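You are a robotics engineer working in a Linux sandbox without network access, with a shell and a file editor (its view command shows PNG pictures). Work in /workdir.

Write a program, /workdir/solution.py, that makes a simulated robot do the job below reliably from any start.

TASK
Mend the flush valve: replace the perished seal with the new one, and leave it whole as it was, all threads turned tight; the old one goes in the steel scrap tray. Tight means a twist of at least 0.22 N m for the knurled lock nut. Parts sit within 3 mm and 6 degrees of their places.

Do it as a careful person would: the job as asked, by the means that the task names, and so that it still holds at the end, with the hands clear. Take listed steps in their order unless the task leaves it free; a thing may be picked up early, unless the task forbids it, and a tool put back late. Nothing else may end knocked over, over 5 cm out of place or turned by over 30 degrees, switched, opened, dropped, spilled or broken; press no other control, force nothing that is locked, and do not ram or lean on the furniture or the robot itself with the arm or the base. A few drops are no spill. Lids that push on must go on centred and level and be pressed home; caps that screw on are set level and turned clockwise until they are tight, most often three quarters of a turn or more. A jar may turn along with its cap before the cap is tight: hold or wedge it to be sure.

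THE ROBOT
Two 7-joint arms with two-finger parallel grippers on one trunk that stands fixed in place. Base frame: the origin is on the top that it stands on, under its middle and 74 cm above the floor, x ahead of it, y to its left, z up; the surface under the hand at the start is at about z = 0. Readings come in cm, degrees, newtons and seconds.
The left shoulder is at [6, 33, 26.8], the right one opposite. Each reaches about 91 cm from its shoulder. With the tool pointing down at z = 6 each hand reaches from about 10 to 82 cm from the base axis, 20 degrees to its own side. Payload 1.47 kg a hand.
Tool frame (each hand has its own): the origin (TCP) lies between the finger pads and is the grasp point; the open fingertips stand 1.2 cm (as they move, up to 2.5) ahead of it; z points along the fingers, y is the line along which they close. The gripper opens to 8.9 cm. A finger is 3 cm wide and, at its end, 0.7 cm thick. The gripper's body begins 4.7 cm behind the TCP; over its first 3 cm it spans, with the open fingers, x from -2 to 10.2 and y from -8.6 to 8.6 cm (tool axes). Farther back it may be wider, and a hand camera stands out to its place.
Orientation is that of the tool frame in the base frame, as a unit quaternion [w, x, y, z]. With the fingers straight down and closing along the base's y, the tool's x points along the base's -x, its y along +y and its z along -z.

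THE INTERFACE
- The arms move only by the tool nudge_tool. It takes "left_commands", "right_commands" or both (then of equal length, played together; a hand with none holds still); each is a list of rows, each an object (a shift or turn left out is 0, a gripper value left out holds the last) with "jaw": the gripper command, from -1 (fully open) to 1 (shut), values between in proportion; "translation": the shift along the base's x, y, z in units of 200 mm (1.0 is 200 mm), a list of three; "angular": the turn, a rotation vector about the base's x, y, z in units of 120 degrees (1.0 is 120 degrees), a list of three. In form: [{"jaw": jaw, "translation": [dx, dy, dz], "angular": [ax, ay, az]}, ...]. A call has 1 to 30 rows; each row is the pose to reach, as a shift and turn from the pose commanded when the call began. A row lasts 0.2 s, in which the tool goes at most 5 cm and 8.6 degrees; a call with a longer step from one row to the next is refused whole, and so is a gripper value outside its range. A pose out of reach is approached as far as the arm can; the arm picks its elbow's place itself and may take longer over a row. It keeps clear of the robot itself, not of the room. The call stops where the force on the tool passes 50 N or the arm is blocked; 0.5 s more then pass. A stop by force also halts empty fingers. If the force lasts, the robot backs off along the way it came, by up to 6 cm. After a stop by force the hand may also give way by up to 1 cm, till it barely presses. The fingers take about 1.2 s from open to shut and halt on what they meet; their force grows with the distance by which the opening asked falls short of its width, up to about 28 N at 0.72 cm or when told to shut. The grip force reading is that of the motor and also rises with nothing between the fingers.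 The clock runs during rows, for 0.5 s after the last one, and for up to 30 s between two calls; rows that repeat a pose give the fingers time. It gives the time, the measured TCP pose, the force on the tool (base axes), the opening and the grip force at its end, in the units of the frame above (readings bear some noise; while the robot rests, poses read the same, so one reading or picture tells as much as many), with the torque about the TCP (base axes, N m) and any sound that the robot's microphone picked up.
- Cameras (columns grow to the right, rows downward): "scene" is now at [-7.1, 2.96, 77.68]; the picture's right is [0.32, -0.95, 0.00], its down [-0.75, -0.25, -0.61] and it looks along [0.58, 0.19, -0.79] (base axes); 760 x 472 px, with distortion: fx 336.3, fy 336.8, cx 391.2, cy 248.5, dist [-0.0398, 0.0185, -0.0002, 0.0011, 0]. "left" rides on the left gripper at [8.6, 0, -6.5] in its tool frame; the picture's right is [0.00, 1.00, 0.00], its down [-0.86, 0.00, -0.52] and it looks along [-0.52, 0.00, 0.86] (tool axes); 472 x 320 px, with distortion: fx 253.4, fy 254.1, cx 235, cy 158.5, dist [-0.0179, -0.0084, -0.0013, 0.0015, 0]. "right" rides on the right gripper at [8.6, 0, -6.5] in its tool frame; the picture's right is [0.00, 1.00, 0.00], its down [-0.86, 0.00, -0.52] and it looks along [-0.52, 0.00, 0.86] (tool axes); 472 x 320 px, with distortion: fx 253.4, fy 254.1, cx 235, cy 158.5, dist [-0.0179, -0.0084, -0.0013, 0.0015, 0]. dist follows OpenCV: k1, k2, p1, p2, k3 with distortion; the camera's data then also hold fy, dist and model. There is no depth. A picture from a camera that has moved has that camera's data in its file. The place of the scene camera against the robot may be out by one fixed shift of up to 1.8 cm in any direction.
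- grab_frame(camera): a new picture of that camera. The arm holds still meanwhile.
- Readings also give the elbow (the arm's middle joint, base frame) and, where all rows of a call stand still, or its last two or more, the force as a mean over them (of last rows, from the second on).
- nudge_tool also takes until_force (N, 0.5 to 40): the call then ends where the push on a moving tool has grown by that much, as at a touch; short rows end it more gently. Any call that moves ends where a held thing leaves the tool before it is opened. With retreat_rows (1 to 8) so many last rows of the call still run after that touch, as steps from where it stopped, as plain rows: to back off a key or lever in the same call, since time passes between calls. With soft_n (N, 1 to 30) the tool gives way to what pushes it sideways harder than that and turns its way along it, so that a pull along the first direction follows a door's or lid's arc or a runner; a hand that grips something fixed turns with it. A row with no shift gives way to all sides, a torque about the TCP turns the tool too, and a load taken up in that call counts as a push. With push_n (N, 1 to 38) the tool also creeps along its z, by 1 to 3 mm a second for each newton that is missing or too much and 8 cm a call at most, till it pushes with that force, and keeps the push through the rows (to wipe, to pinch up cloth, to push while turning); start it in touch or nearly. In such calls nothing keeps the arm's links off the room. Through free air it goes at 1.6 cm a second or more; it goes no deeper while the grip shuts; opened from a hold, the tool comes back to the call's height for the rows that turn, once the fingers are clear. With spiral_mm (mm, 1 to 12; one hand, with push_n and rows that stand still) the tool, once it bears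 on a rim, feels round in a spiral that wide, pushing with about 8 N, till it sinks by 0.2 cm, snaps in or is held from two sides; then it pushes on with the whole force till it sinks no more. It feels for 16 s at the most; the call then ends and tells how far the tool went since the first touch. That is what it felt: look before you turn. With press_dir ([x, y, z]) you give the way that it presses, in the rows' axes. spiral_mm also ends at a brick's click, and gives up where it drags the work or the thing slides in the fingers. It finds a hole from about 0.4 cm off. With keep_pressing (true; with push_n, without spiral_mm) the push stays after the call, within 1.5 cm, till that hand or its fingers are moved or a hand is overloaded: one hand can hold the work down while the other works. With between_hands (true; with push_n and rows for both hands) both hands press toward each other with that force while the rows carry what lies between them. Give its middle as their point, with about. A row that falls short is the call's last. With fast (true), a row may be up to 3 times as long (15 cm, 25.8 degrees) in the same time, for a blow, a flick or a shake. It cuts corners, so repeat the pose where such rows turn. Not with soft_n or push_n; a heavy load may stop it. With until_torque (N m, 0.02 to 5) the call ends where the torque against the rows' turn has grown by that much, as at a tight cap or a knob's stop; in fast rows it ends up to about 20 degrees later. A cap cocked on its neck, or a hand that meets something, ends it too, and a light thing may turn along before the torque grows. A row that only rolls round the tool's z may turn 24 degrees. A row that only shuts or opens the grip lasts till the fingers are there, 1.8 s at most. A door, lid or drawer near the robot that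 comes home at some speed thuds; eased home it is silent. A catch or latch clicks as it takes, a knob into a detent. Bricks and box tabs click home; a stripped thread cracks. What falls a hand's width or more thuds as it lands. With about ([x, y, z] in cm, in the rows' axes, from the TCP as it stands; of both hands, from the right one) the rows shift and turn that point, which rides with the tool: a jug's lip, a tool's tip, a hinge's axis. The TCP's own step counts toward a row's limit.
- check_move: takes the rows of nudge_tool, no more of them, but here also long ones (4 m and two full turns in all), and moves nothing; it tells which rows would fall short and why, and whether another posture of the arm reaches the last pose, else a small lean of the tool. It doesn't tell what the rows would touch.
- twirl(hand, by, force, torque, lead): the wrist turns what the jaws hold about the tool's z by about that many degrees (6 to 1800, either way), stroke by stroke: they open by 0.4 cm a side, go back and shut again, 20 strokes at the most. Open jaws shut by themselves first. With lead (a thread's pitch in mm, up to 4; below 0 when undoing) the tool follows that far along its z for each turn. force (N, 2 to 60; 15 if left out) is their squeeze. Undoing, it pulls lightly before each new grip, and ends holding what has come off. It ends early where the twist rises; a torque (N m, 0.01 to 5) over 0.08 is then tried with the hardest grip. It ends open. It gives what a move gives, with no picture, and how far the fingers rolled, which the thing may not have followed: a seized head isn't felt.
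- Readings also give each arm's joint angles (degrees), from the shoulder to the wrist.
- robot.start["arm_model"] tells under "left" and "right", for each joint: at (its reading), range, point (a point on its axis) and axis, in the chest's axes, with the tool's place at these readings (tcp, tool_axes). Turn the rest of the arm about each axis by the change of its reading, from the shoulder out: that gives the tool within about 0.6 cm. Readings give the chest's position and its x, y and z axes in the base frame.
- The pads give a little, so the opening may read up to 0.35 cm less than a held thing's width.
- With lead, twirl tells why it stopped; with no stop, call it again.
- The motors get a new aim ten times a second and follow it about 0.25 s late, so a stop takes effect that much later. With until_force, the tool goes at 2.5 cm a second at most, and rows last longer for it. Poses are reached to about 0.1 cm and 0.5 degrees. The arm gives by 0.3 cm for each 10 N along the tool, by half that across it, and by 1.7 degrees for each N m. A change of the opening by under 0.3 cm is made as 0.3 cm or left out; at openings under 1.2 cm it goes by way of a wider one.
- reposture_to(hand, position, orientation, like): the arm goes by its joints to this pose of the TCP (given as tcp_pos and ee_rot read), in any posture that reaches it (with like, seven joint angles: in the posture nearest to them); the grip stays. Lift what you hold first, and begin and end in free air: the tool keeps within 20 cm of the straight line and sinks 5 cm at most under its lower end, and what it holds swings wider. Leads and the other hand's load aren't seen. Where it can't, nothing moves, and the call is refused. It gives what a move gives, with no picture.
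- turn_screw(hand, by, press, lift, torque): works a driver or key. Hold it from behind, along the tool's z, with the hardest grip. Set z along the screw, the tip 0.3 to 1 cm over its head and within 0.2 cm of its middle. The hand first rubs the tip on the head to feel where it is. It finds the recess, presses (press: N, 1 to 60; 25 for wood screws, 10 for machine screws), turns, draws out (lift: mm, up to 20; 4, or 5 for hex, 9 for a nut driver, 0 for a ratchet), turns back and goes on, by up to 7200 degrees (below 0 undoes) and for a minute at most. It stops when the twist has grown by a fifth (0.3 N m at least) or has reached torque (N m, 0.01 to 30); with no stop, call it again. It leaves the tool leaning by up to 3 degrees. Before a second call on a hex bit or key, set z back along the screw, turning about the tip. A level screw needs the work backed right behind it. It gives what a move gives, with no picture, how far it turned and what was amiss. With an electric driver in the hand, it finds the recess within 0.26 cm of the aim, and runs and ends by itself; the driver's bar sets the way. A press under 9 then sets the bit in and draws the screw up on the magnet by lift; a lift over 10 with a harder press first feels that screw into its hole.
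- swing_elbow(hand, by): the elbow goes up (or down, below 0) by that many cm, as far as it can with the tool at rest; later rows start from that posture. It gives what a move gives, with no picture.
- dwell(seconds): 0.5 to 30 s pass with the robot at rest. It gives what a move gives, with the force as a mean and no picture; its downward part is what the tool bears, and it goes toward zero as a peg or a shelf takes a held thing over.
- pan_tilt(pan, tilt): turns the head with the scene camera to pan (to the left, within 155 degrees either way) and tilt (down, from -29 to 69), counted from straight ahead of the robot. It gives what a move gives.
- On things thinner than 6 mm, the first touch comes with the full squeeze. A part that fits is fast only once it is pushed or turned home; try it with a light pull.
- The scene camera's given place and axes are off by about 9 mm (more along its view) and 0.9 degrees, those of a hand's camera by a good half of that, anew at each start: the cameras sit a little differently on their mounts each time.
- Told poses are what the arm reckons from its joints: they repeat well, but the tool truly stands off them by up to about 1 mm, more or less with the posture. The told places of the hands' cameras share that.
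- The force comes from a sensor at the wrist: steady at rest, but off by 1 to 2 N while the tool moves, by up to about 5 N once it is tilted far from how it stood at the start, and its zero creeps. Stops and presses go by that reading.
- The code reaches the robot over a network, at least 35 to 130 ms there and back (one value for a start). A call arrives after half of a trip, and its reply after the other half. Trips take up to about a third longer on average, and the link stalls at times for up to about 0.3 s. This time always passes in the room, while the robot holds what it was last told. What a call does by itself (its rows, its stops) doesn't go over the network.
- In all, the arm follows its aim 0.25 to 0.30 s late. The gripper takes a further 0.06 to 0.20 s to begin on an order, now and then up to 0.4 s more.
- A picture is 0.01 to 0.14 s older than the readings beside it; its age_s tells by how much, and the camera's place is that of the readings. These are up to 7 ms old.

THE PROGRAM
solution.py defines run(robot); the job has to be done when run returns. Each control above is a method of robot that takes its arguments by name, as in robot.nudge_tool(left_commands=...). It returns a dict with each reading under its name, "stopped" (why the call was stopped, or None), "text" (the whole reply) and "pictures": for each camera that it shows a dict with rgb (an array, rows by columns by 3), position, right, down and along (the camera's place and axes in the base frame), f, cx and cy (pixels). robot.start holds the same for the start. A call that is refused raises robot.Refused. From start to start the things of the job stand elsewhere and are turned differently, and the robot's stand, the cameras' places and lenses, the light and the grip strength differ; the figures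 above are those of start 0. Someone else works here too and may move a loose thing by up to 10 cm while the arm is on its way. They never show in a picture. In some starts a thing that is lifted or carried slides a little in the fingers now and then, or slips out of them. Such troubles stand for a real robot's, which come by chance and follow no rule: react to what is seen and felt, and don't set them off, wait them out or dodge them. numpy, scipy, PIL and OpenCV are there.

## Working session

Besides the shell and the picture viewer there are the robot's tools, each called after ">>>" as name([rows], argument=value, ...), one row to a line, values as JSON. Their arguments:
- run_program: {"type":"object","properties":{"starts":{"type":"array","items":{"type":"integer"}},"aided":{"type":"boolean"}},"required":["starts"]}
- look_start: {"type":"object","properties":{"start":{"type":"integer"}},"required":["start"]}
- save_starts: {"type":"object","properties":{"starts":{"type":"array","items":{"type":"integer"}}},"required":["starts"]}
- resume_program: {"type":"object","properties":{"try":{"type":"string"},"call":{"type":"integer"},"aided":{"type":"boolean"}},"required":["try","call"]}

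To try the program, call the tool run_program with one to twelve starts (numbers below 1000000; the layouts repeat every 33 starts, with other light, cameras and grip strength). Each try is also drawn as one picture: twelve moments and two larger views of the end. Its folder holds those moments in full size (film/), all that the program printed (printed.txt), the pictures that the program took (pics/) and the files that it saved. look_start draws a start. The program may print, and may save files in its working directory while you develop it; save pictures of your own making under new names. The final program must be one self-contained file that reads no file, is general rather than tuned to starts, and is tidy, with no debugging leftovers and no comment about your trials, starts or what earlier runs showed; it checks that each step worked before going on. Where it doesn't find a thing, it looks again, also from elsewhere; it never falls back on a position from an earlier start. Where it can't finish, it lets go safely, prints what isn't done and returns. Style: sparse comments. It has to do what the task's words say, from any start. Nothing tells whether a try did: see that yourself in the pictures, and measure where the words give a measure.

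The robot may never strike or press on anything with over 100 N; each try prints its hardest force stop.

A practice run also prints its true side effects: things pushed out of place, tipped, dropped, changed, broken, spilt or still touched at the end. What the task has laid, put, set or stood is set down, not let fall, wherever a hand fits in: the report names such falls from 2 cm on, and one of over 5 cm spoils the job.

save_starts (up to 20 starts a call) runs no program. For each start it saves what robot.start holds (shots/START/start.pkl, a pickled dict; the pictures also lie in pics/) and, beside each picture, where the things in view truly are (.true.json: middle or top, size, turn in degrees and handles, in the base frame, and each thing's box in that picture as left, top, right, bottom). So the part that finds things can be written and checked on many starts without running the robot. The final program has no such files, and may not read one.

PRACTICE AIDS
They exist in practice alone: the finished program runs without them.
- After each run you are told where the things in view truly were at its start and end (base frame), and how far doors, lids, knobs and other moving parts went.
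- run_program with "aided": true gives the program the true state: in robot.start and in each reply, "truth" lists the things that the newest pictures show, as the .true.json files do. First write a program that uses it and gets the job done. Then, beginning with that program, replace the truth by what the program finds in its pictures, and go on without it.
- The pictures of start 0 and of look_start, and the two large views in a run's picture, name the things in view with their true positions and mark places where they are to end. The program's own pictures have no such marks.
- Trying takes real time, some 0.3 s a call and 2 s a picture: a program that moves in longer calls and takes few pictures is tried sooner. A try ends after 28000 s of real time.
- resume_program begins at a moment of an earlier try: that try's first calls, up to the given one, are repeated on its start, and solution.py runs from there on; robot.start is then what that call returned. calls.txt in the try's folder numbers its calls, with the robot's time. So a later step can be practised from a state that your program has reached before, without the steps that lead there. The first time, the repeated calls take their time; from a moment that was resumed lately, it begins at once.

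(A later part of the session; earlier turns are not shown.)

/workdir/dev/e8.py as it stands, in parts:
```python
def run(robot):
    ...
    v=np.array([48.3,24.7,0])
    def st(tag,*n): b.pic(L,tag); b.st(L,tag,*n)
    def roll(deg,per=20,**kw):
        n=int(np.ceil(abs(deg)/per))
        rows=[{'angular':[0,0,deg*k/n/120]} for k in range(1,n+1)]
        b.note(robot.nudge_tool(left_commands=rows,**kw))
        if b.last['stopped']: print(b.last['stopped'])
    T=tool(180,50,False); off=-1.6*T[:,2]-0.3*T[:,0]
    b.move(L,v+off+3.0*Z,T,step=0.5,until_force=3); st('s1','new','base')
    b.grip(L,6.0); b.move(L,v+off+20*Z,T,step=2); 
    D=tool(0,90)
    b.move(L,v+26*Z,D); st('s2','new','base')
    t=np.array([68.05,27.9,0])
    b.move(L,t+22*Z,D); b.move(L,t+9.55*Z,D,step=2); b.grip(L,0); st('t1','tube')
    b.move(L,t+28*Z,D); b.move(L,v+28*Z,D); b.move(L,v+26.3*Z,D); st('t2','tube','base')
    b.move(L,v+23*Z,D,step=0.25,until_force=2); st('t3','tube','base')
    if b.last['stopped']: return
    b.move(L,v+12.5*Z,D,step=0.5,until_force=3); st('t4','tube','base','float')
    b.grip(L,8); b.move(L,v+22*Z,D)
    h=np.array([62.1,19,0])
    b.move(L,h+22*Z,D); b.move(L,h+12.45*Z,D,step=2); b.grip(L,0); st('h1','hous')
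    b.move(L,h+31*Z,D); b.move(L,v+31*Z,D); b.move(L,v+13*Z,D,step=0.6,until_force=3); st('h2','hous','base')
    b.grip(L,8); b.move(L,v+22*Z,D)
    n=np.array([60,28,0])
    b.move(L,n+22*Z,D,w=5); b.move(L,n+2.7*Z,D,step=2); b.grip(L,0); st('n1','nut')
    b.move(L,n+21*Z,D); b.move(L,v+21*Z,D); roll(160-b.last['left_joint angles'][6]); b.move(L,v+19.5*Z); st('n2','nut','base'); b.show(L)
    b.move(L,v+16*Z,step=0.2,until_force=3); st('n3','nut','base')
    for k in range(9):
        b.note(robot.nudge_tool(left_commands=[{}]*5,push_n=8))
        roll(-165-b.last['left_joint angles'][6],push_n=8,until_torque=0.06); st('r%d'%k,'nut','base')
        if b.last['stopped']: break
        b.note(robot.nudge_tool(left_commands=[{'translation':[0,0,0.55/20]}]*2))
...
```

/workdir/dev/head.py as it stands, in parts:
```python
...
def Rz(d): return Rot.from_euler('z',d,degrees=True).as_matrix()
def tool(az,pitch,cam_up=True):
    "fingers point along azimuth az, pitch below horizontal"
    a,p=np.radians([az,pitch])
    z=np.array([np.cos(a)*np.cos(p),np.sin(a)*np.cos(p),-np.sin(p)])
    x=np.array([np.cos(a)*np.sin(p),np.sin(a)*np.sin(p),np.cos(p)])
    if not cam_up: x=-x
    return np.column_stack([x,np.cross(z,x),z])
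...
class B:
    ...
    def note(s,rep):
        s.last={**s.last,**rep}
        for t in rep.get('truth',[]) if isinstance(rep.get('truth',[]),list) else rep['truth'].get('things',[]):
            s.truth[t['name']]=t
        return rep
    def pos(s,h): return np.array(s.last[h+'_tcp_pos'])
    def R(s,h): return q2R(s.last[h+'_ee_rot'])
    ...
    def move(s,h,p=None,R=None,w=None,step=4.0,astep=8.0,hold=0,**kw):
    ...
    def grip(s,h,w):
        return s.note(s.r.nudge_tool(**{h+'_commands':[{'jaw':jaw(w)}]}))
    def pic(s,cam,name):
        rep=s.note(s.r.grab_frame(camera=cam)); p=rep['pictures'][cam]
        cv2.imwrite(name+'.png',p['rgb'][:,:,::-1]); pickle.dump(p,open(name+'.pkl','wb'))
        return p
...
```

>>> resume_program(try="runs/015_start0", call=198, aided=true)

```text
start 0: the program ran to its end; ended at 387 s after 104 calls; force stops 0; side effects: plant is still touched; picture: runs/016_start0/film.png
truly, at the start (base frame, cm): flush valve base middle [48.2, 24.7, 8.1], turned 177.0 degrees; new seal middle [25.1, 28.5, 2.3], turned 179.0 degrees; overflow tube middle [48.2, 24.7, 8.2], turned 177.0 degrees; valve float middle [48.2, 24.7, 6.0], turned 177.0 degrees; valve housing middle [48.2, 24.7, 7.8], turned 177.0 degrees; knurled lock nut middle [48.2, 24.7, 15.2], turned 177.0 degrees; perished seal middle [48.2, 24.7, 3.5], turned 177.0 degrees; scrap top [78.9, 28.2, 0.4], turned 154.0 degrees; valve leaflet middle [53.8, -13.7, 13.3], turned 172.0 degrees; seal board middle [25.1, 28.5, 1.4], turned 179.0 degrees; small t-shirt middle [13.9, -12.8, 3.2], its own corners (two of the hem, then the upper outer ends) [[13.5, -4.9, 0.1], [14.3, -12.1, 0.1], [4.1, -17.7, 0.1], [21.6, -7.3, 0.1]], the middle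 of its top edge [11.7, -21.2, 0.5], 21% lying open
truly, at the end (base frame, cm): flush valve base middle [48.4, 22.4, 8.1], turned -10.0 degrees; new seal middle [48.4, 22.5, 3.5], turned -43.0 degrees; overflow tube middle [48.4, 22.5, 8.2], turned -12.0 degrees; valve float middle [48.3, 22.6, 6.0], turned -12.0 degrees; valve housing middle [48.4, 22.5, 7.8], turned -9.0 degrees; knurled lock nut middle [64.0, 23.3, 0.8], turned -6.0 degrees; perished seal middle [50.0, 12.0, 0.3], turned -145.0 degrees; scrap top [78.9, 28.2, 0.4], turned 154.0 degrees; seal board middle [25.1, 28.5, 1.4], turned 179.0 degrees; valve leaflet middle [53.8, -13.7, 13.3], turned 172.0 degrees; steel scrap tray middle [78.9, 28.2, 1.4], turned 154.0 degrees; small t-shirt middle [13.9, -12.8, 3.2], its own corners (two of the hem, then the upper outer ends) [[13.5, -4.9, 0.1], [14.3, -12.1, 0.1], [4.1, -17.7, 0.1], [21.6, -7.3, 0.1]], the middle of its top edge [11.7, -21.2, 0.5], 21% lying open
 as much as was asked; the commanded pose now lies on the row's line, as far along as the tool got"]
n3 284.7 [48.35, 24.69, 18.55] F [-0.1, -0.1, 0.3] M [0.01, 0.03, -0.01] w 0.0  ('lve base', [48.3, 24.7, 8.0], -148.0, 0) ('lock nut', [64.0, 23.3, 0.8], -6.0, 0)
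stopped in row 17 (left hand): the torque grew by the amount asked; the commanded pose is now the measured one
r0 293.6 [48.36, 24.64, 18.55] F [-0.2, 0.2, 1.6] M [0.0, 0.02, 0.0] w 0.0  ('lve base', [48.3, 24.7, 8.0], -148.0, 0) ('lock nut', [64.0, 23.3, 0.8], -6.0, 0)
stopped in row 3 (left hand): the torque grew by the amount asked; the commanded pose is now the measured one
r1 304.1 [48.47, 24.6, 18.54] F [-0.6, 0.9, 1.2] M [-0.01, 0.04, -0.01] w 0.0  ('lve base', [48.3, 24.7, 8.0], -148.0, 0) ('lock nut', [64.0, 23.3, 0.8], -6.0, 0)
stopped in row 3 (left hand): the torque grew by the amount asked; the commanded pose is now the measured one
r2 311.9 [48.56, 24.36, 18.55] F [-0.8, 0.6, 1.5] M [-0.02, 0.06, -0.01] w 0.0  ('lve base', [48.3, 24.7, 8.0], -148.0, 0) ('lock nut', [64.0, 23.3, 0.8], -6.0, 0)
stopped in row 4 (left hand): the torque grew by the amount asked; the commanded pose is now the measured one
r3 320.0 [48.68, 24.34, 18.55] F [-0.5, 0.9, 1.9] M [0.04, 0.08, -0.02] w 0.0  ('lve base', [48.3, 24.7, 8.0], -148.0, 0) ('lock nut', [64.0, 23.3, 0.8], -6.0, 0)
r4 333.5 [48.86, 24.15, 18.55] F [-1.6, -1.5, 8.8] M [-0.05, 0.11, 0.02] w 0.0  ('lve base', [48.3, 24.7, 8.0], -148.0, 0) ('lock nut', [64.0, 23.3, 0.8], -6.0, 0)
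stopped in row 3 (left hand): the torque grew by the amount asked; the commanded pose is now the measured one
r5 343.5 [48.89, 24.14, 18.58] F [-0.5, 0.5, 1.0] M [-0.02, 0.03, -0.01] w 0.0  ('lve base', [48.3, 24.7, 8.0], -148.0, 0) ('lock nut', [64.0, 23.3, 0.8], -6.0, 0)
r6 356.2 [49.13, 24.1, 17.65] F [-1.8, 1.1, 8.8] M [0.03, -0.02, 0.02] w 0.0  ('lve base', [50.4, 25.5, 8.9], 177.0, 13) ('lock nut', [64.0, 23.3, 0.8], -6.0, 0)
stopped in row 13 (left hand): the torque grew by the amount asked; the commanded pose is now the measured one
r7 368.9 [49.06, 24.07, 16.52] F [0.1, 0.2, 0.1] M [-0.06, 0.01, -0.02] w 0.0  ('lve base', [49.4, 26.9, 8.1], 92.0, 0) ('lock nut', [64.0, 23.3, 0.8], -6.0, 0)
stopped in row 9 (left hand): the torque grew by the amount asked; the commanded pose is now the measured one
r8 381.0 [49.34, 23.98, 17.02] F [-0.1, -0.4, 0.4] M [-0.06, 0.02, 0.0] w 0.0  ('lve base', [48.8, 24.5, 8.9], -6.0, 13) ('lock nut', [64.0, 23.3, 0.8], -6.0, 0)
```

```bash
cd /workdir; r=$(ls -d runs/* | tail -1); cat $r/printed.txt | head -16; tail -1 $r/calls.txt
```

```text
  >> ["stopped in row 23 (left hand): the force on the tool changed by as much as was asked; the commanded pose now lies on the row's line, as far along as the tool got"]
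s1 220.9 [49.05, 24.72, 4.93] F [-1.0, 0.6, 0.5] M [-0.07, -0.03, 0.07] w 4.68  ('lve base', [48.3, 24.7, 8.1], -148.0, 0) ('new seal', [48.2, 24.7, 3.5], 179.0, 0)
s2 226.1 [48.31, 24.63, 25.87] F [0.1, 0.2, -0.1] M [-0.04, 0.01, -0.01] w 5.95  ('lve base', [48.3, 24.7, 8.1], -148.0, 0) ('new seal', [48.2, 24.7, 3.5], 179.0, 0)
t1 233.0 [68.06, 27.89, 9.47] F [0.2, -0.2, 0.0] M [0.02, 0.03, -0.01] w 2.39  ('low tube', [68.1, 27.9, 4.5], -147.0, 0)
t2 238.7 [48.39, 24.66, 26.29] F [0.1, 0.0, -0.7] M [0.0, 0.03, -0.01] w 2.39  ('lve base', [48.3, 24.7, 8.1], -148.0, 0) ('low tube', [48.4, 24.7, 21.3], -147.0, 0)
t3 242.1 [48.31, 24.67, 22.98] F [0.2, -0.1, -0.5] M [0.03, 0.01, -0.01] w 2.39  ('lve base', [48.3, 24.7, 8.1], -148.0, 0) ('low tube', [48.3, 24.7, 18.0], -146.0, 0)
  >> ["stopped in row 21 (left hand): the force on the tool changed by as much as was asked; the commanded pose now lies on the row's line, as far along as the tool got"]
t4 247.1 [48.25, 24.71, 13.17] F [0.1, 0.3, 0.7] M [0.0, -0.02, -0.01] w 2.39  ('lve base', [48.3, 24.7, 8.1], -148.0, 0) ('low tube', [48.3, 24.7, 8.2], -147.0, 1) ('ve float', [48.2, 24.7, 6.0], -147.0, 1)
h1 255.7 [62.04, 19.05, 12.47] F [-0.1, 0.2, 0.1] M [-0.02, 0.0, -0.01] w 5.77  (' housing', [62.1, 19.0, 6.6], -146.0, 0)
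  >> ["stopped in row 30 (left hand): the force on the tool changed by as much as was asked; the commanded pose now lies on the row's line, as far along as the tool got"]
h2 267.5 [48.3, 24.66, 13.65] F [-0.4, 0.7, 0.7] M [-0.04, 0.05, -0.02] w 5.77  ('lve base', [48.3, 24.7, 8.1], -148.0, 0) (' housing', [48.3, 24.7, 7.8], -146.0, 1)
n1 276.6 [59.94, 27.93, 2.68] F [0.0, 0.0, -0.2] M [0.0, -0.01, 0.0] w 0.0  ('lock nut', [64.0, 23.3, 0.8], -6.0, 0)
n2 282.6 [48.32, 24.67, 19.51] F [-0.1, -0.2, -0.2] M [0.04, -0.01, 0.0] w 0.0  ('lve base', [48.3, 24.7, 8.1], -148.0, 0) ('lock nut', [64.0, 23.3, 0.8], -6.0, 0)
 t 282.6 pos [48.32, 24.67, 19.51] F [-0.1, -0.2, -0.2] M [0.04, -0.01, 0.0] open 0.0 gf 21.5 q [8.1, -5.0, 2.9, 128.2, 0.4, 57.0, 159.2] stop None
  >> ["stopped in row 7 (left hand): the force on the tool changed by as much as was asked; the commanded pose now lies on the row's line, as far along as the tool got"]
n3 284.7 [48.35, 24.69, 18.55] F [-0.1, -0.1, 0.3] M [0.01, 0.03, -0.01] w 0.0  ('lve base', [48.3, 24.7, 8.0], -148.0, 0) ('lock nut', [64.0, 23.3, 0.8], -6.0, 0)
302 386.9 s nudge_tool
```

```bash
cd /workdir; grep -n "" runs/016_start0/calls.txt | sed -n 222,236p | tr '\n' ';'; cat > dev/e9.py <<'E'
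def run(robot):
    b=B(robot)
    Z=np.array([0,0,1.]); L='left'
    v=np.array([48.3,24.7,0])
    def st(tag,*n): b.pic(L,tag); b.st(L,tag,*n)
    def roll(deg,per=20,**kw):
        n=int(np.ceil(abs(deg)/per))
        rows=[{'angular':[0,0,deg*k/n/120]} for k in range(1,n+1)]
        b.note(robot.nudge_tool(left_commands=rows,**kw))
        if b.last['stopped']: print(b.last['stopped'][:60])
    D=tool(0,90)
    st('n0','nut')
    n=np.array([64,23.3,0])
    b.move(L,n+22*Z,D,w=5); st('n0','nut'); b.move(L,n+2.7*Z,D,step=3); b.grip(L,0); st('n1','nut')
    if b.last['left_opening']<3: return
    b.move(L,n+21*Z,D); b.move(L,v+21*Z,D); roll(165-b.last['left_joint angles'][6]); b.move(L,v+19.5*Z); st('n2','nut','base')
    b.move(L,v+16*Z,step=0.2,until_force=3); st('n3','nut','base')
    for k in range(8):
        b.note(robot.nudge_tool(left_commands=[{}]*4,push_n=8))
        roll(-165-b.last['left_joint angles'][6],push_n=8,until_torque=0.13); st('r%d'%k,'nut','base')
        if b.last['stopped']: break
        b.note(robot.nudge_tool(left_commands=[{'translation':[0,0,0.55/20]}]*1))
        b.grip('left',4.6)
        roll(165-b.last['left_joint angles'][6],per=24)
        b.grip('left',0)
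E
cat dev/head.py dev/e9.py > solution.py
```

```text
222:222 255.8 s grab_frame;223:223 257.5 s nudge_tool;224:224 259.6 s nudge_tool;225:225 267.5 s nudge_tool;226:226 267.6 s grab_frame;227:227 269.7 s nudge_tool;228:228 270.9 s nudge_tool;229:229 272.2 s nudge_tool;230:230 274.8 s nudge_tool;231:231 276.6 s nudge_tool;232:232 276.6 s grab_frame;233:233 278.2 s nudge_tool;234:234 279.7 s nudge_tool;235:235 281.9 s nudge_tool;236:236 282.6 s nudge_tool;
```

```bash
cd /workdir; python3 - <<'E'
a=open('dev/e8.py').read().split("    n=np.array([60,28,0])")[0]
e=open('dev/e9.py').read().split("    st('n0','nut')\n",1)[1]
a=a.replace("st('s1','new','base')","pass").replace("st('t1','tube')","pass").replace("st('t3','tube','base')","pass").replace("st('s2','new','base')","st('s2','nut')").replace("st('t2','tube','base')","st('t2','nut')").replace("st('h1','hous')","st('h1','nut')").replace("st('h2','hous','base')","st('h2','nut')")
e=e.replace("    n=np.array([64,23.3,0])\n    b.move(L,n+22*Z,D,w=5); st('n0','nut');","    b.move(L,[62,27,22],D,w=5); st('n0','nut'); n=np.array(b.truth['knurled lock nut']['centre'])*[1,1,0]; b.move(L,n+8*Z,D); st('n0b','nut');  n=np.array(b.truth['knurled lock nut']['centre'])*[1,1,0];")
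e=e.replace("        if b.last['stopped']: break\n","        if b.last['stopped']: break\n")
e+='''
    b.note(robot.nudge_tool(left_commands=[{}]*10,push_n=30,keep_pressing=True)); st('p','nut','base')
    for k in range(12):
        rows=[{'angular':[0,0,-4/120]}]*3
        b.note(robot.nudge_tool(left_commands=rows,push_n=30,keep_pressing=True)); st('q','nut','base')
        print([l for l in b.last['text'].split('\\n') if 'sound' in l or 'crack' in l or 'heard' in l])
'''
open('dev/e10.py','w').write(a+e)
E
cat dev/head.py dev/e10.py > solution.py; python3 -c "import solution"
```

```text
(no output)
```

>>> resume_program(try="runs/015_start0", call=198, aided=true)

```text
start 0: the program ran to its end; ended at 393 s after 123 calls; force stops 0; side effects: plant is still touched; fv housing is still touched; fv nut is still touched; picture: runs/017_start0/film.png
truly, at the start (base frame, cm): flush valve base middle [48.2, 24.7, 8.1], turned 177.0 degrees; new seal middle [25.1, 28.5, 2.3], turned 179.0 degrees; overflow tube middle [48.2, 24.7, 8.2], turned 177.0 degrees; valve float middle [48.2, 24.7, 6.0], turned 177.0 degrees; valve housing middle [48.2, 24.7, 7.8], turned 177.0 degrees; knurled lock nut middle [48.2, 24.7, 15.2], turned 177.0 degrees; perished seal middle [48.2, 24.7, 3.5], turned 177.0 degrees; scrap top [78.9, 28.2, 0.4], turned 154.0 degrees; valve leaflet middle [53.8, -13.7, 13.3], turned 172.0 degrees; seal board middle [25.1, 28.5, 1.4], turned 179.0 degrees; small t-shirt middle [13.9, -12.8, 3.2], its own corners (two of the hem, then the upper outer ends) [[13.5, -4.9, 0.1], [14.3, -12.1, 0.1], [4.1, -17.7, 0.1], [21.6, -7.3, 0.1]], the middle of its top edge [11.7, -21.2, 0.5], 21% lying open
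truly, at the end (base frame, cm): flush valve base middle [49.0, 25.0, 8.0], turned 133.0 degrees; new seal middle [49.0, 25.1, 3.4], turned 100.0 degrees; overflow tube middle [49.0, 25.1, 8.2], turned 134.0 degrees; valve float middle [49.0, 25.1, 6.0], turned 133.0 degrees; valve housing middle [49.0, 25.1, 7.8], turned 136.0 degrees; knurled lock nut middle [49.0, 25.0, 15.2], turned 46.0 degrees; perished seal middle [50.0, 12.0, 0.3], turned -145.0 degrees; scrap top [78.9, 28.2, 0.4], turned 154.0 degrees; seal board middle [25.1, 28.5, 1.4], turned 179.0 degrees; valve leaflet middle [53.8, -13.7, 13.3], turned 172.0 degrees; steel scrap tray middle [78.9, 28.2, 1.4], turned 154.0 degrees; small t-shirt middle [13.9, -12.8, 3.2], its own corners (two of the hem, then the upper outer ends) [[13.5, -4.9, 0.1], [14.3, -12.1, 0.1], [4.1, -17.7, 0.1], [21.6, -7.3, 0.1]], the middle of its top edge [11.7, -21.2, 0.5], 21% lying open
8.1], 165.0, 0) ('lock nut', [48.4, 24.8, 15.2], 89.0, 0)
stopped in row 3 (left hand): the torque grew by the amount asked; the commanded pose is now the measured one
r7 371.7 [48.62, 24.36, 17.69] F [0.2, -0.2, 0.0] M [-0.05, -0.01, 0.01] w 3.33  ('lve base', [48.5, 24.4, 8.1], 150.0, 0) ('lock nut', [48.5, 24.4, 15.2], 72.0, 0)
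p 378.4 [48.96, 24.16, 16.67] F [-4.0, -1.4, 21.7] M [-0.07, 0.23, -0.09] w 3.33  ('lve base', [48.5, 24.4, 8.0], 150.0, 0) ('lock nut', [48.5, 24.4, 15.2], 72.0, 0)
q 379.8 [49.04, 24.14, 16.21] F [-7.7, -2.1, 28.3] M [-0.06, 0.3, -0.01] w 3.28  ('lve base', [48.6, 24.4, 8.1], 150.0, 0) ('lock nut', [48.6, 24.4, 15.2], 73.0, 0)
[]
q 381.0 [49.08, 24.08, 16.08] F [-5.5, -3.8, 28.6] M [0.02, 0.35, 0.1] w 3.25  ('lve base', [48.6, 24.4, 8.0], 150.0, 0) ('lock nut', [48.6, 24.4, 15.2], 72.0, 0)
[]
q 382.2 [49.08, 24.08, 16.04] F [-6.0, -3.4, 30.1] M [-0.06, 0.34, 0.2] w 3.25  ('lve base', [48.6, 24.4, 8.0], 150.0, 0) ('lock nut', [48.6, 24.4, 15.2], 69.0, 0)
[]
q 383.4 [49.09, 24.08, 16.0] F [-7.0, -3.2, 30.6] M [-0.05, 0.29, 0.21] w 3.25  ('lve base', [48.6, 24.5, 8.0], 149.0, 0) ('lock nut', [48.6, 24.5, 15.2], 66.0, 0)
[]
q 384.7 [49.07, 24.1, 15.97] F [-6.9, -3.2, 30.4] M [-0.04, 0.27, 0.24] w 3.25  ('lve base', [48.6, 24.5, 8.0], 148.0, 0) ('lock nut', [48.6, 24.5, 15.2], 63.0, 0)
[]
q 385.9 [49.09, 24.11, 15.94] F [-7.7, -2.6, 29.3] M [-0.1, 0.35, 0.23] w 3.28  ('lve base', [48.6, 24.6, 8.1], 148.0, 0) ('lock nut', [48.7, 24.6, 15.2], 60.0, 0)
[]
q 387.1 [49.1, 24.24, 15.93] F [-6.4, -0.7, 30.6] M [-0.07, 0.49, 0.47] w 3.28  ('lve base', [48.7, 24.8, 8.0], 144.0, 0) ('lock nut', [48.7, 24.8, 15.2], 57.0, 0)
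[]
q 388.4 [49.16, 24.31, 15.91] F [-4.6, 0.5, 30.1] M [-0.07, 0.52, 0.5] w 3.28  ('lve base', [48.8, 24.9, 8.0], 141.0, 0) ('lock nut', [48.8, 24.8, 15.2], 53.0, 0)
[]
q 389.6 [49.25, 24.36, 15.91] F [-4.2, 1.6, 30.1] M [-0.08, 0.53, 0.6] w 3.28  ('lve base', [48.9, 24.9, 8.0], 138.0, 0) ('lock nut', [48.9, 24.9, 15.2], 50.0, 0)
[]
q 390.8 [49.28, 24.35, 15.9] F [-4.1, 0.2, 31.7] M [-0.04, 0.6, 0.56] w 3.28  ('lve base', [49.0, 25.0, 8.0], 135.0, 0) ('lock nut', [49.0, 25.0, 15.2], 47.0, 0)
[]
q 392.0 [49.27, 24.26, 15.91] F [-2.7, -0.2, 29.4] M [0.09, 0.61, 0.53] w 3.33  ('lve base', [49.0, 25.0, 8.0], 134.0, 0) ('lock nut', [49.0, 25.0, 15.2], 46.0, 0)
[]
q 393.3 [49.27, 24.18, 15.92] F [-2.4, -1.9, 28.9] M [-0.03, 0.53, 0.56] w 3.33  ('lve base', [49.0, 25.0, 8.0], 133.0, 0) ('lock nut', [49.0, 25.0, 15.2], 46.0, 0)
[]
```

```bash
cd /workdir; r=$(ls -d runs/* | tail -1); cat $r/printed.txt | grep -v '>>' | head -24; tail -1 $r/calls.txt
```

```text
s2 226.0 [48.28, 24.66, 25.97] F [-0.1, 0.3, 0.0] M [-0.03, -0.02, -0.01] w 5.95  ('lock nut', [60.0, 28.0, 0.8], -15.0, 0)
t2 235.7 [48.39, 24.72, 26.43] F [0.1, 0.3, -0.6] M [-0.06, 0.01, -0.01] w 2.39  ('lock nut', [60.0, 28.0, 0.8], -15.0, 0)
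t4 243.9 [48.33, 24.73, 13.3] F [-0.2, 0.7, 0.6] M [0.07, -0.03, 0.0] w 2.39  ('lve base', [48.5, 24.7, 8.1], -148.0, 0) ('low tube', [48.4, 24.8, 8.2], -147.0, 0) ('ve float', [48.4, 24.8, 6.0], -147.0, 0)
h1 251.9 [62.02, 19.02, 12.49] F [0.0, 0.2, -0.1] M [-0.03, -0.01, 0.0] w 5.77  ('lock nut', [60.0, 28.0, 0.8], -15.0, 0)
h2 263.1 [48.41, 24.7, 13.67] F [0.1, 0.4, 0.6] M [-0.04, -0.01, 0.0] w 5.77  ('lock nut', [60.0, 28.0, 0.8], -15.0, 0)
n0 267.1 [62.08, 26.99, 21.96] F [0.4, 0.1, 0.2] M [-0.01, 0.06, -0.01] w 4.97  ('lock nut', [60.0, 28.0, 0.8], -15.0, 0)
n0b 268.7 [59.94, 27.94, 7.92] F [0.0, -0.1, -0.6] M [0.01, -0.01, -0.01] w 4.97  ('lock nut', [64.0, 23.3, 0.8], -6.0, 1)
n1 272.0 [64.02, 23.33, 2.78] F [0.0, 0.0, 0.2] M [-0.03, 0.02, 0.0] w 3.33  ('lock nut', [64.0, 23.3, 0.8], -9.0, 0)
n2 278.0 [48.35, 24.7, 19.53] F [-0.1, 0.2, -0.2] M [-0.04, 0.0, 0.0] w 3.33  ('lve base', [48.4, 24.7, 8.1], -147.0, 0) ('lock nut', [48.3, 24.7, 17.6], 144.0, 0)
n3 280.6 [48.31, 24.67, 18.06] F [-0.2, -0.4, 0.2] M [0.01, 0.0, 0.0] w 3.33  ('lve base', [48.3, 24.7, 8.1], -148.0, 0) ('lock nut', [48.3, 24.7, 16.1], 144.0, 0)
r0 286.1 [48.53, 24.77, 17.91] F [-0.9, 1.8, 7.3] M [0.05, -0.04, 0.03] w 3.33  ('lve base', [48.5, 24.8, 8.1], -151.0, 0) ('lock nut', [48.5, 24.7, 16.0], 175.0, 0)
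r1 298.5 [48.45, 24.61, 17.76] F [-1.0, -0.9, 7.2] M [0.04, 0.0, 0.02] w 3.33  ('lve base', [48.6, 24.6, 8.1], -153.0, 0) ('lock nut', [48.6, 24.6, 15.8], -155.0, 0)
r2 310.6 [48.38, 24.53, 17.64] F [-3.1, -1.6, 8.6] M [-0.15, 0.07, -0.01] w 3.33  ('lve base', [48.6, 24.5, 8.1], -158.0, 0) ('lock nut', [48.6, 24.5, 15.7], -124.0, 0)
r3 325.0 [48.41, 24.59, 17.51] F [-2.9, -0.9, 9.0] M [-0.01, -0.01, 0.01] w 3.33  ('lve base', [48.6, 24.6, 8.1], -162.0, 0) ('lock nut', [48.7, 24.6, 15.6], -95.0, 0)
r4 337.4 [48.44, 24.55, 17.35] F [-2.8, -0.7, 8.7] M [0.01, 0.06, 0.02] w 3.33  ('lve base', [48.7, 24.5, 8.1], -166.0, 0) ('lock nut', [48.7, 24.6, 15.4], -65.0, 0)
r5 349.3 [48.36, 24.57, 17.24] F [-3.7, -0.7, 8.8] M [-0.17, 0.1, -0.02] w 3.33  ('lve base', [48.6, 24.6, 8.1], -172.0, 1) ('lock nut', [48.7, 24.6, 15.3], -35.0, 1)
stopped in row 13 (left hand): the torque grew by the amount asked; the commanded pose is now the measured one
r6 363.4 [48.43, 24.6, 17.19] F [-1.3, -0.2, 0.7] M [-0.04, 0.07, -0.02] w 3.28  ('lve base', [48.4, 24.8, 8.1], 165.0, 0) ('lock nut', [48.4, 24.8, 15.2], 89.0, 0)
stopped in row 3 (left hand): the torque grew by the amount asked; the commanded pose is now the measured one
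r7 371.7 [48.62, 24.36, 17.69] F [0.2, -0.2, 0.0] M [-0.05, -0.01, 0.01] w 3.33  ('lve base', [48.5, 24.4, 8.1], 150.0, 0) ('lock nut', [48.5, 24.4, 15.2], 72.0, 0)
p 378.4 [48.96, 24.16, 16.67] F [-4.0, -1.4, 21.7] M [-0.07, 0.23, -0.09] w 3.33  ('lve base', [48.5, 24.4, 8.0], 150.0, 0) ('lock nut', [48.5, 24.4, 15.2], 72.0, 0)
q 379.8 [49.04, 24.14, 16.21] F [-7.7, -2.1, 28.3] M [-0.06, 0.3, -0.01] w 3.28  ('lve base', [48.6, 24.4, 8.1], 150.0, 0) ('lock nut', [48.6, 24.4, 15.2], 73.0, 0)
[]
q 381.0 [49.08, 24.08, 16.08] F [-5.5, -3.8, 28.6] M [0.02, 0.35, 0.1] w 3.25  ('lve base', [48.6, 24.4, 8.0], 150.0, 0) ('lock nut', [48.6, 24.4, 15.2], 72.0, 0)
321 393.3 s grab_frame
```

```bash
cd /workdir; cat > dev/e11.py <<'E'
def run(robot):
    b=B(robot)
    Z=np.array([0,0,1.]); L='left'; D=tool(180,90)
    v=np.array(b.truth['flush valve base']['centre'])*[1,1,0]
    def st(tag,pic=True):
        if pic: b.pic(L,'x')
        T=b.truth; l=b.last
        print(tag,l['time'],l['left_tcp_pos'],'F',l['left_force'],'M',l['left_moment'],'w',l['left_opening'],l['left_grip_force'],'yaw %.1f'%np.degrees(np.arctan2(-b.R(L)[1,0],-b.R(L)[0,0])),*((T['flush valve base']['yaw'],T['knurled lock nut']['yaw']) if pic else ()))
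    b.move('right',b.pos('right')+[0,-8,4])
    b.move(L,v+22*Z,Rz(40)@D,w=5); st('a'); v=np.array(b.truth['flush valve base']['centre'])*[1,1,0]
    b.move(L,v+17.2*Z); b.grip(L,0); st('g')
    # position based push
    def go(dz=0,a=0,n=1):
        b.note(robot.nudge_tool(left_commands=[{'translation':[0,0,dz*k/n/20],'angular':[0,0,a*k/n/120]} for k in range(1,n+1)]))
    go(-0.5); st('p',0); go(0,-6,2); st('t',0); go(0,-4,2); st('t')
    go(-0.3); st('p',0); go(0,-4,2); st('t',0); go(0,-4,2); st('t')
    go(-0.3); st('p',0); go(0,-4,2); st('t',0); go(0,-4,2); st('t')
    go(-0.3); st('p',0); go(0,-4,2); st('t',0); go(0,-4,2); st('t')
    for k in range(6): go(0,3,1); st('u',k%2)
E
cat dev/head.py dev/e11.py > solution.py
```

```text
(no output)
```

>>> run_program(starts=[2,12,16,29], aided=true)

```text
start 2: the program ran to its end; ended at 24 s after 31 calls; force stops 0; side effects: fv nut is still touched; picture: runs/018_start2/film.png
truly, at the start (base frame, cm): flush valve base middle [49.4, 26.3, 8.1], turned 158.0 degrees; new seal middle [29.4, 18.7, 2.3], turned -169.0 degrees; overflow tube middle [49.4, 26.3, 8.2], turned 158.0 degrees; valve float middle [49.4, 26.3, 6.0], turned 158.0 degrees; valve housing middle [49.4, 26.3, 7.8], turned 158.0 degrees; knurled lock nut middle [49.4, 26.3, 15.2], turned 158.0 degrees; perished seal middle [49.4, 26.3, 3.5], turned 158.0 degrees; scrap top [77.5, 11.9, 0.4], turned 166.0 degrees; valve leaflet middle [50.7, -15.2, 13.3], turned 164.0 degrees; seal board middle [29.4, 18.7, 1.4], turned -169.0 degrees
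truly, at the end (base frame, cm): flush valve base middle [49.5, 26.3, 8.0], turned 153.0 degrees; new seal middle [29.4, 18.7, 2.3], turned -169.0 degrees; overflow tube middle [49.5, 26.3, 8.2], turned 153.0 degrees; valve float middle [49.5, 26.3, 6.0], turned 153.0 degrees; valve housing middle [49.5, 26.3, 7.8], turned 153.0 degrees; knurled lock nut middle [49.5, 26.3, 15.2], turned 158.0 degrees; perished seal middle [49.5, 26.3, 3.4], turned 153.0 degrees; scrap top [77.5, 11.9, 0.4], turned 166.0 degrees; seal board middle [29.4, 18.7, 1.4], turned -169.0 degrees; valve leaflet middle [50.7, -15.2, 13.3], turned 164.0 degrees; steel scrap tray middle [77.5, 11.9, 1.4], turned 166.0 degrees
a 3.9 [49.35, 26.29, 22.09] F [-0.2, 0.1, -0.1] M [-0.01, -0.03, -0.01] w 5.01 0.1 yaw 40.0 158.0 158.0
g 7.3 [49.44, 26.3, 17.15] F [-0.6, 0.8, 0.3] M [0.0, -0.01, 0.0] w 3.35 27.8 yaw 40.0 158.0 158.0
p 8.2 [49.42, 26.31, 17.14] F [-2.3, 1.9, 9.2] M [-0.01, 0.06, -0.02] w 3.35 27.4 yaw 40.0
t 9.2 [49.51, 26.29, 17.14] F [0.6, 2.2, 9.0] M [0.05, 0.05, 0.13] w 3.35 27.8 yaw 34.6
t 10.2 [49.5, 26.24, 17.14] F [1.3, 0.8, 8.7] M [0.04, -0.07, 0.24] w 3.35 28.3 yaw 30.6 154.0 148.0
p 11.1 [49.51, 26.25, 17.13] F [-1.8, -0.9, 14.7] M [0.04, 0.01, 0.14] w 3.35 27.8 yaw 30.3
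t 12.2 [49.54, 26.27, 17.04] F [0.6, 0.9, 12.6] M [-0.04, -0.03, 0.21] w 3.35 27.8 yaw 26.5
t 13.2 [49.55, 26.24, 16.99] F [-1.2, -1.4, 12.1] M [-0.07, -0.03, 0.22] w 3.31 28.0 yaw 22.3 154.0 147.0
p 14.1 [49.54, 26.24, 16.99] F [-0.2, -0.7, 16.1] M [-0.04, 0.01, 0.12] w 3.31 27.5 yaw 22.0
t 15.1 [49.57, 26.26, 16.9] F [0.5, -0.6, 15.5] M [0.03, -0.02, 0.14] w 3.31 28.0 yaw 18.1
t 16.1 [49.53, 26.27, 16.82] F [0.5, -1.1, 14.3] M [0.11, 0.01, 0.23] w 3.28 27.8 yaw 14.4 153.0 147.0
p 17.0 [49.54, 26.25, 16.82] F [-1.1, 0.9, 20.1] M [0.11, 0.11, 0.11] w 3.28 27.9 yaw 14.2
t 18.1 [49.54, 26.25, 16.81] F [-0.6, 0.7, 19.8] M [0.07, 0.04, 0.34] w 3.28 27.7 yaw 10.9
t 19.1 [49.54, 26.25, 16.79] F [-0.7, -1.2, 19.6] M [-0.06, -0.03, 0.4] w 3.24 27.6 yaw 6.7 153.0 141.0
u 20.0 [49.53, 26.25, 16.79] F [-0.3, 0.1, 18.2] M [0.09, 0.08, -0.32] w 3.24 27.8 yaw 8.3
u 20.8 [49.53, 26.25, 16.79] F [-0.2, 0.4, 17.8] M [0.05, 0.06, -0.27] w 3.24 27.9 yaw 11.1 153.0 146.0
u 21.7 [49.53, 26.25, 16.79] F [-0.4, 0.2, 18.2] M [0.05, 0.04, -0.22] w 3.24 28.1 yaw 14.2
u 22.6 [49.53, 26.25, 16.79] F [-0.8, -0.3, 18.0] M [0.11, 0.02, -0.19] w 3.24 28.0 yaw 17.7 153.0 152.0
u 23.5 [49.53, 26.26, 16.79] F [-0.5, -0.3, 18.0] M [0.08, 0.06, -0.14] w 3.24 27.4 yaw 20.4
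u 24.3 [49.53, 26.26, 16.79] F [-0.5, -0.3, 18.1] M [0.07, 0.04, -0.13] w 3.24 28.6 yaw 23.7 153.0 158.0

start 12: the program ran to its end; ended at 24 s after 31 calls; force stops 0; side effects: fv nut is still touched; picture: runs/018_start12/film.png
truly, at the start (base frame, cm): flush valve base middle [39.3, 22.9, 8.1], turned -142.0 degrees; new seal middle [22.3, 30.1, 2.3], turned 158.0 degrees; overflow tube middle [39.3, 22.9, 8.2], turned -142.0 degrees; valve float middle [39.3, 22.9, 6.0], turned -142.0 degrees; valve housing middle [39.3, 22.9, 7.8], turned -142.0 degrees; knurled lock nut middle [39.3, 22.9, 15.2], turned -142.0 degrees; perished seal middle [39.3, 22.9, 3.5], turned -142.0 degrees; scrap top [84.5, 10.2, 0.4], turned 179.0 degrees; valve leaflet middle [55.4, -17.0, 13.3], turned 163.0 degrees; seal board middle [22.3, 30.1, 1.4], turned 158.0 degrees
truly, at the end (base frame, cm): flush valve base middle [39.4, 22.8, 8.0], turned -146.0 degrees; overflow tube middle [39.4, 22.8, 8.2], turned -146.0 degrees; valve float middle [39.4, 22.8, 6.0], turned -146.0 degrees; valve housing middle [39.4, 22.8, 7.8], turned -146.0 degrees; knurled lock nut middle [39.4, 22.8, 15.2], turned -142.0 degrees; perished seal middle [39.4, 22.8, 3.4], turned -146.0 degrees; scrap top [84.5, 10.2, 0.4], turned 179.0 degrees; seal board middle [22.3, 30.1, 1.4], turned 158.0 degrees; valve leaflet middle [55.4, -17.0, 13.3], turned 163.0 degrees
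a 3.1 [39.3, 22.97, 21.86] F [0.1, -0.6, 0.2] M [0.08, 0.02, 0.0] w 5.0 0.1 yaw 40.0 -142.0 -142.0
g 6.4 [39.32, 22.87, 17.29] F [-0.3, -0.3, 0.1] M [0.04, -0.05, 0.0] w 3.37 27.7 yaw 40.1 -142.0 -142.0
p 7.5 [39.33, 22.85, 17.31] F [-1.0, 1.2, 8.9] M [0.09, 0.09, 0.01] w 3.37 27.8 yaw 40.0
t 8.5 [39.35, 22.82, 17.31] F [1.8, 0.5, 7.9] M [-0.01, -0.09, 0.15] w 3.37 27.6 yaw 34.3
t 9.5 [39.35, 22.76, 17.31] F [1.5, 0.5, 7.9] M [0.0, 0.0, 0.23] w 3.37 27.9 yaw 30.5 -145.0 -151.0
p 10.5 [39.35, 22.76, 17.31] F [1.5, -0.3, 11.9] M [-0.01, 0.03, 0.13] w 3.37 27.9 yaw 30.3
t 11.5 [39.38, 22.8, 17.24] F [1.1, -1.1, 11.1] M [-0.01, -0.03, 0.24] w 3.37 28.1 yaw 26.5
t 12.6 [39.31, 22.83, 17.15] F [1.7, -0.5, 9.2] M [0.06, 0.0, 0.19] w 3.33 27.9 yaw 22.3 -146.0 -152.0
p 13.6 [39.33, 22.82, 17.14] F [-2.2, -0.4, 16.6] M [0.03, 0.07, 0.08] w 3.33 28.3 yaw 21.9
t 14.6 [39.36, 22.79, 17.06] F [-0.1, 0.2, 16.3] M [0.04, 0.05, 0.11] w 3.33 27.8 yaw 17.9
t 15.7 [39.36, 22.8, 17.01] F [0.5, -0.8, 14.1] M [0.06, 0.03, 0.21] w 3.29 28.1 yaw 14.5 -146.0 -153.0
p 16.6 [39.36, 22.8, 17.01] F [-1.1, -0.3, 20.8] M [0.07, 0.11, 0.12] w 3.29 28.0 yaw 14.3
t 17.7 [39.35, 22.81, 16.97] F [-1.0, -0.1, 20.9] M [0.05, 0.09, 0.36] w 3.26 28.2 yaw 10.6
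t 18.7 [39.35, 22.8, 16.96] F [-0.5, -0.4, 18.4] M [-0.1, 0.05, 0.38] w 3.26 28.5 yaw 6.5 -147.0 -159.0
u 19.6 [39.35, 22.8, 16.96] F [-1.0, 0.7, 18.7] M [0.08, 0.06, -0.33] w 3.26 27.5 yaw 8.3
u 20.5 [39.36, 22.8, 16.96] F [-1.1, 0.5, 18.6] M [0.1, 0.06, -0.31] w 3.26 28.0 yaw 11.1 -147.0 -154.0
u 21.4 [39.36, 22.8, 16.96] F [-1.1, 0.4, 18.7] M [0.07, 0.06, -0.25] w 3.26 28.2 yaw 14.4
u 22.3 [39.36, 22.79, 16.96] F [-1.0, 0.3, 18.8] M [0.06, 0.05, -0.2] w 3.26 28.2 yaw 17.6 -147.0 -148.0
u 23.2 [39.36, 22.79, 16.96] F [-0.4, 0.7, 18.6] M [0.09, 0.02, -0.19] w 3.26 27.5 yaw 20.4
u 24.1 [39.36, 22.79, 16.96] F [0.1, 0.9, 18.9] M [0.04, 0.07, -0.13] w 3.26 27.9 yaw 23.4 -146.0 -142.0

start 16: the program ran to its end; ended at 25 s after 31 calls; force stops 0; side effects: none; picture: runs/018_start16/film.png
truly, at the start (base frame, cm): flush valve base middle [47.1, 19.1, 8.1], turned 165.0 degrees; new seal middle [25.0, 25.3, 2.3], turned 166.0 degrees; overflow tube middle [47.1, 19.1, 8.2], turned 165.0 degrees; valve float middle [47.1, 19.1, 6.0], turned 165.0 degrees; valve housing middle [47.1, 19.1, 7.8], turned 165.0 degrees; knurled lock nut middle [47.1, 19.1, 15.2], turned 165.0 degrees; perished seal middle [47.1, 19.1, 3.5], turned 165.0 degrees; scrap top [84.2, 30.4, 0.4], turned 172.0 degrees; valve leaflet middle [51.0, -15.4, 13.3], turned 171.0 degrees; seal board middle [25.0, 25.3, 1.4], turned 166.0 degrees; purple towel middle [92.3, -10.8, 1.8], its own corners [[99.0, -8.6, 0.3], [84.3, -1.6, 0.3], [82.5, -22.6, 0.3], [97.7, -10.6, 4.8]], 32% lying open
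truly, at the end (base frame, cm): flush valve base middle [47.1, 19.1, 8.1], turned 165.0 degrees; new seal middle [25.0, 25.3, 2.3], turned 166.0 degrees; valve housing middle [47.1, 19.1, 7.8], turned 165.0 degrees; knurled lock nut middle [47.1, 19.1, 15.2], turned 165.0 degrees; perished seal middle [47.1, 19.1, 3.5], turned 165.0 degrees; scrap top [84.2, 30.4, 0.4], turned 172.0 degrees; valve leaflet middle [51.0, -15.4, 13.3], turned 171.0 degrees; seal board middle [25.0, 25.3, 1.4], turned 166.0 degrees; steel scrap tray middle [84.2, 30.4, 1.4], turned 172.0 degrees
a 3.5 [47.37, 21.13, 22.58] F [-0.1, 0.2, -0.1] M [-0.02, 0.0, 0.01] w 5.0 0.1 yaw 36.9 165.0 165.0
g 6.4 [47.25, 20.95, 22.23] F [-0.2, 0.2, -0.1] M [-0.03, -0.02, 0.0] w 0.0 20.6 yaw 36.4 165.0 165.0
p 8.1 [47.27, 20.96, 21.7] F [0.0, 0.1, 0.1] M [-0.01, 0.0, 0.0] w 0.0 20.1 yaw 36.4
t 9.9 [47.3, 20.95, 21.74] F [-0.1, 0.1, -0.2] M [-0.02, -0.01, 0.01] w 0.0 20.3 yaw 30.5
t 10.9 [47.23, 20.99, 21.68] F [0.1, 0.2, -0.2] M [-0.03, 0.01, 0.0] w 0.0 20.5 yaw 26.6 165.0 165.0
p 12.0 [47.24, 20.97, 21.46] F [0.2, 0.1, -0.1] M [-0.02, 0.01, 0.0] w 0.0 20.3 yaw 26.7
t 13.0 [47.25, 20.95, 21.39] F [-0.1, 0.0, -0.1] M [0.0, -0.02, 0.0] w 0.0 20.5 yaw 22.6
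t 14.0 [47.21, 21.02, 21.41] F [-0.3, 0.7, -0.4] M [-0.07, -0.03, 0.0] w 0.0 20.3 yaw 18.6 165.0 165.0
p 14.9 [47.19, 20.94, 21.16] F [-0.1, 0.2, 0.2] M [-0.04, 0.0, 0.01] w 0.0 20.8 yaw 18.4
t 15.9 [47.19, 20.94, 21.16] F [-0.1, 0.0, -0.1] M [0.01, -0.01, -0.01] w 0.0 20.4 yaw 14.4
t 16.9 [47.19, 20.95, 21.15] F [0.1, 0.2, -0.1] M [-0.04, 0.02, 0.0] w 0.0 20.3 yaw 10.4 165.0 165.0
p 17.9 [47.21, 20.95, 20.82] F [0.0, 0.2, -0.2] M [-0.04, 0.0, 0.0] w 0.0 20.3 yaw 10.4
t 18.9 [47.22, 20.97, 20.8] F [-0.1, -0.1, 0.1] M [0.01, -0.02, 0.0] w 0.0 20.7 yaw 6.4
t 19.9 [47.23, 20.98, 20.79] F [-0.1, 0.1, 0.0] M [-0.02, -0.01, 0.01] w 0.0 19.9 yaw 2.4 165.0 165.0
u 20.8 [47.23, 20.98, 20.78] F [-0.1, 0.2, 0.1] M [-0.03, 0.0, 0.0] w 0.0 20.9 yaw 5.3
u 21.6 [47.18, 20.98, 20.74] F [0.1, 0.0, -0.2] M [0.0, 0.02, 0.01] w 0.0 20.8 yaw 8.5 165.0 165.0
u 22.5 [47.21, 20.99, 20.76] F [0.0, 0.1, 0.1] M [-0.02, 0.01, -0.01] w 0.0 20.3 yaw 11.3
u 23.3 [47.21, 20.99, 20.75] F [0.0, 0.2, 0.1] M [-0.03, 0.0, 0.0] w 0.0 20.5 yaw 14.4 165.0 165.0
u 24.3 [47.21, 20.99, 20.75] F [0.0, 0.2, 0.1] M [-0.03, 0.0, 0.0] w 0.0 20.4 yaw 17.4
u 25.1 [47.2, 20.98, 20.77] F [-0.2, 0.0, 0.0] M [0.0, -0.04, -0.01] w 0.0 20.4 yaw 20.3 165.0 165.0

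start 29: the program ran to its end; ended at 24 s after 31 calls; force stops 0; side effects: fv nut is still touched; picture: runs/018_start29/film.png
truly, at the start (base frame, cm): flush valve base middle [42.1, 24.1, 8.1], turned -168.0 degrees; new seal middle [26.2, 15.5, 2.3], turned 168.0 degrees; overflow tube middle [42.1, 24.1, 8.2], turned -168.0 degrees; valve float middle [42.1, 24.1, 6.0], turned -168.0 degrees; valve housing middle [42.1, 24.1, 7.8], turned -168.0 degrees; knurled lock nut middle [42.1, 24.1, 15.2], turned -168.0 degrees; perished seal middle [42.1, 24.1, 3.5], turned -168.0 degrees; scrap top [86.2, 11.2, 0.4], turned 174.0 degrees; valve leaflet middle [55.6, -17.4, 13.3], turned 160.0 degrees; seal board middle [26.2, 15.5, 1.4], turned 168.0 degrees
truly, at the end (base frame, cm): flush valve base middle [42.1, 24.1, 8.0], turned -170.0 degrees; new seal middle [26.2, 15.5, 2.3], turned 168.0 degrees; overflow tube middle [42.1, 24.1, 8.2], turned -170.0 degrees; valve float middle [42.1, 24.1, 6.0], turned -170.0 degrees; valve housing middle [42.1, 24.1, 7.8], turned -170.0 degrees; knurled lock nut middle [42.1, 24.1, 15.2], turned -172.0 degrees; perished seal middle [42.1, 24.1, 3.4], turned -170.0 degrees; scrap top [86.2, 11.2, 0.4], turned 174.0 degrees; seal board middle [26.2, 15.5, 1.4], turned 168.0 degrees; valve leaflet middle [55.6, -17.4, 13.3], turned 160.0 degrees
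a 3.8 [42.07, 24.13, 22.07] F [-0.3, 0.1, 0.2] M [-0.01, -0.04, 0.01] w 5.0 0.1 yaw 40.0 -168.0 -168.0
g 7.1 [42.09, 24.11, 17.18] F [0.6, -0.8, 0.6] M [0.03, 0.02, 0.01] w 3.37 28.2 yaw 40.0 -168.0 -168.0
p 8.0 [42.1, 24.08, 17.17] F [-0.7, 0.0, 11.3] M [0.07, 0.15, 0.01] w 3.37 27.6 yaw 40.0
t 9.1 [42.16, 24.12, 17.17] F [-0.5, 0.6, 10.7] M [-0.01, -0.02, 0.25] w 3.37 27.5 yaw 34.6
t 10.1 [42.16, 24.13, 17.13] F [-1.7, -0.2, 10.1] M [-0.02, -0.09, 0.21] w 3.31 27.8 yaw 30.6 -170.0 -174.0
p 10.9 [42.15, 24.12, 17.13] F [-0.3, 0.9, 16.8] M [0.03, 0.03, 0.13] w 3.31 28.0 yaw 30.4
t 11.9 [42.14, 24.08, 17.03] F [0.4, 0.8, 14.2] M [0.09, -0.05, 0.15] w 3.31 28.1 yaw 26.2
t 13.0 [42.17, 24.1, 16.97] F [0.2, 0.3, 13.6] M [0.1, 0.06, 0.17] w 3.28 27.4 yaw 22.4 -170.0 -175.0
p 13.9 [42.17, 24.1, 16.97] F [-0.3, 0.9, 18.5] M [0.09, 0.12, 0.12] w 3.28 28.1 yaw 22.3
t 14.9 [42.18, 24.1, 16.96] F [-0.7, 0.4, 18.7] M [0.1, -0.01, 0.32] w 3.28 27.4 yaw 18.8
t 15.9 [42.17, 24.08, 16.94] F [-0.7, 0.6, 18.6] M [-0.05, 0.0, 0.42] w 3.24 27.8 yaw 14.7 -170.0 179.0
p 16.8 [42.17, 24.07, 16.94] F [-1.7, 1.5, 24.9] M [-0.04, 0.08, 0.23] w 3.24 28.3 yaw 14.4
t 17.8 [42.18, 24.09, 16.9] F [-2.3, 0.4, 24.2] M [0.05, -0.03, 0.43] w 3.24 28.0 yaw 10.8
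t 18.8 [42.17, 24.08, 16.88] F [-1.0, 0.3, 22.8] M [0.06, 0.07, 0.51] w 3.28 28.1 yaw 7.2 -171.0 174.0
u 19.7 [42.19, 24.09, 16.86] F [-1.0, 0.4, 22.2] M [0.09, 0.02, -0.36] w 3.24 28.2 yaw 8.1
u 20.5 [42.19, 24.08, 16.83] F [-1.3, 0.7, 22.5] M [0.0, 0.03, -0.43] w 3.24 27.4 yaw 11.4 -171.0 176.0
u 21.4 [42.19, 24.08, 16.83] F [-0.9, 0.6, 22.9] M [0.05, 0.11, -0.37] w 3.24 27.8 yaw 14.4
u 22.3 [42.19, 24.09, 16.83] F [-1.1, 0.6, 22.8] M [0.02, 0.1, -0.3] w 3.24 28.0 yaw 17.4 -171.0 -178.0
u 23.2 [42.19, 24.07, 16.83] F [-1.9, 2.5, 22.8] M [0.02, 0.11, -0.25] w 3.24 28.0 yaw 20.6
u 24.0 [42.19, 24.08, 16.83] F [-1.2, 0.7, 22.7] M [0.03, 0.11, -0.2] w 3.24 28.5 yaw 23.2 -170.0 -172.0
```

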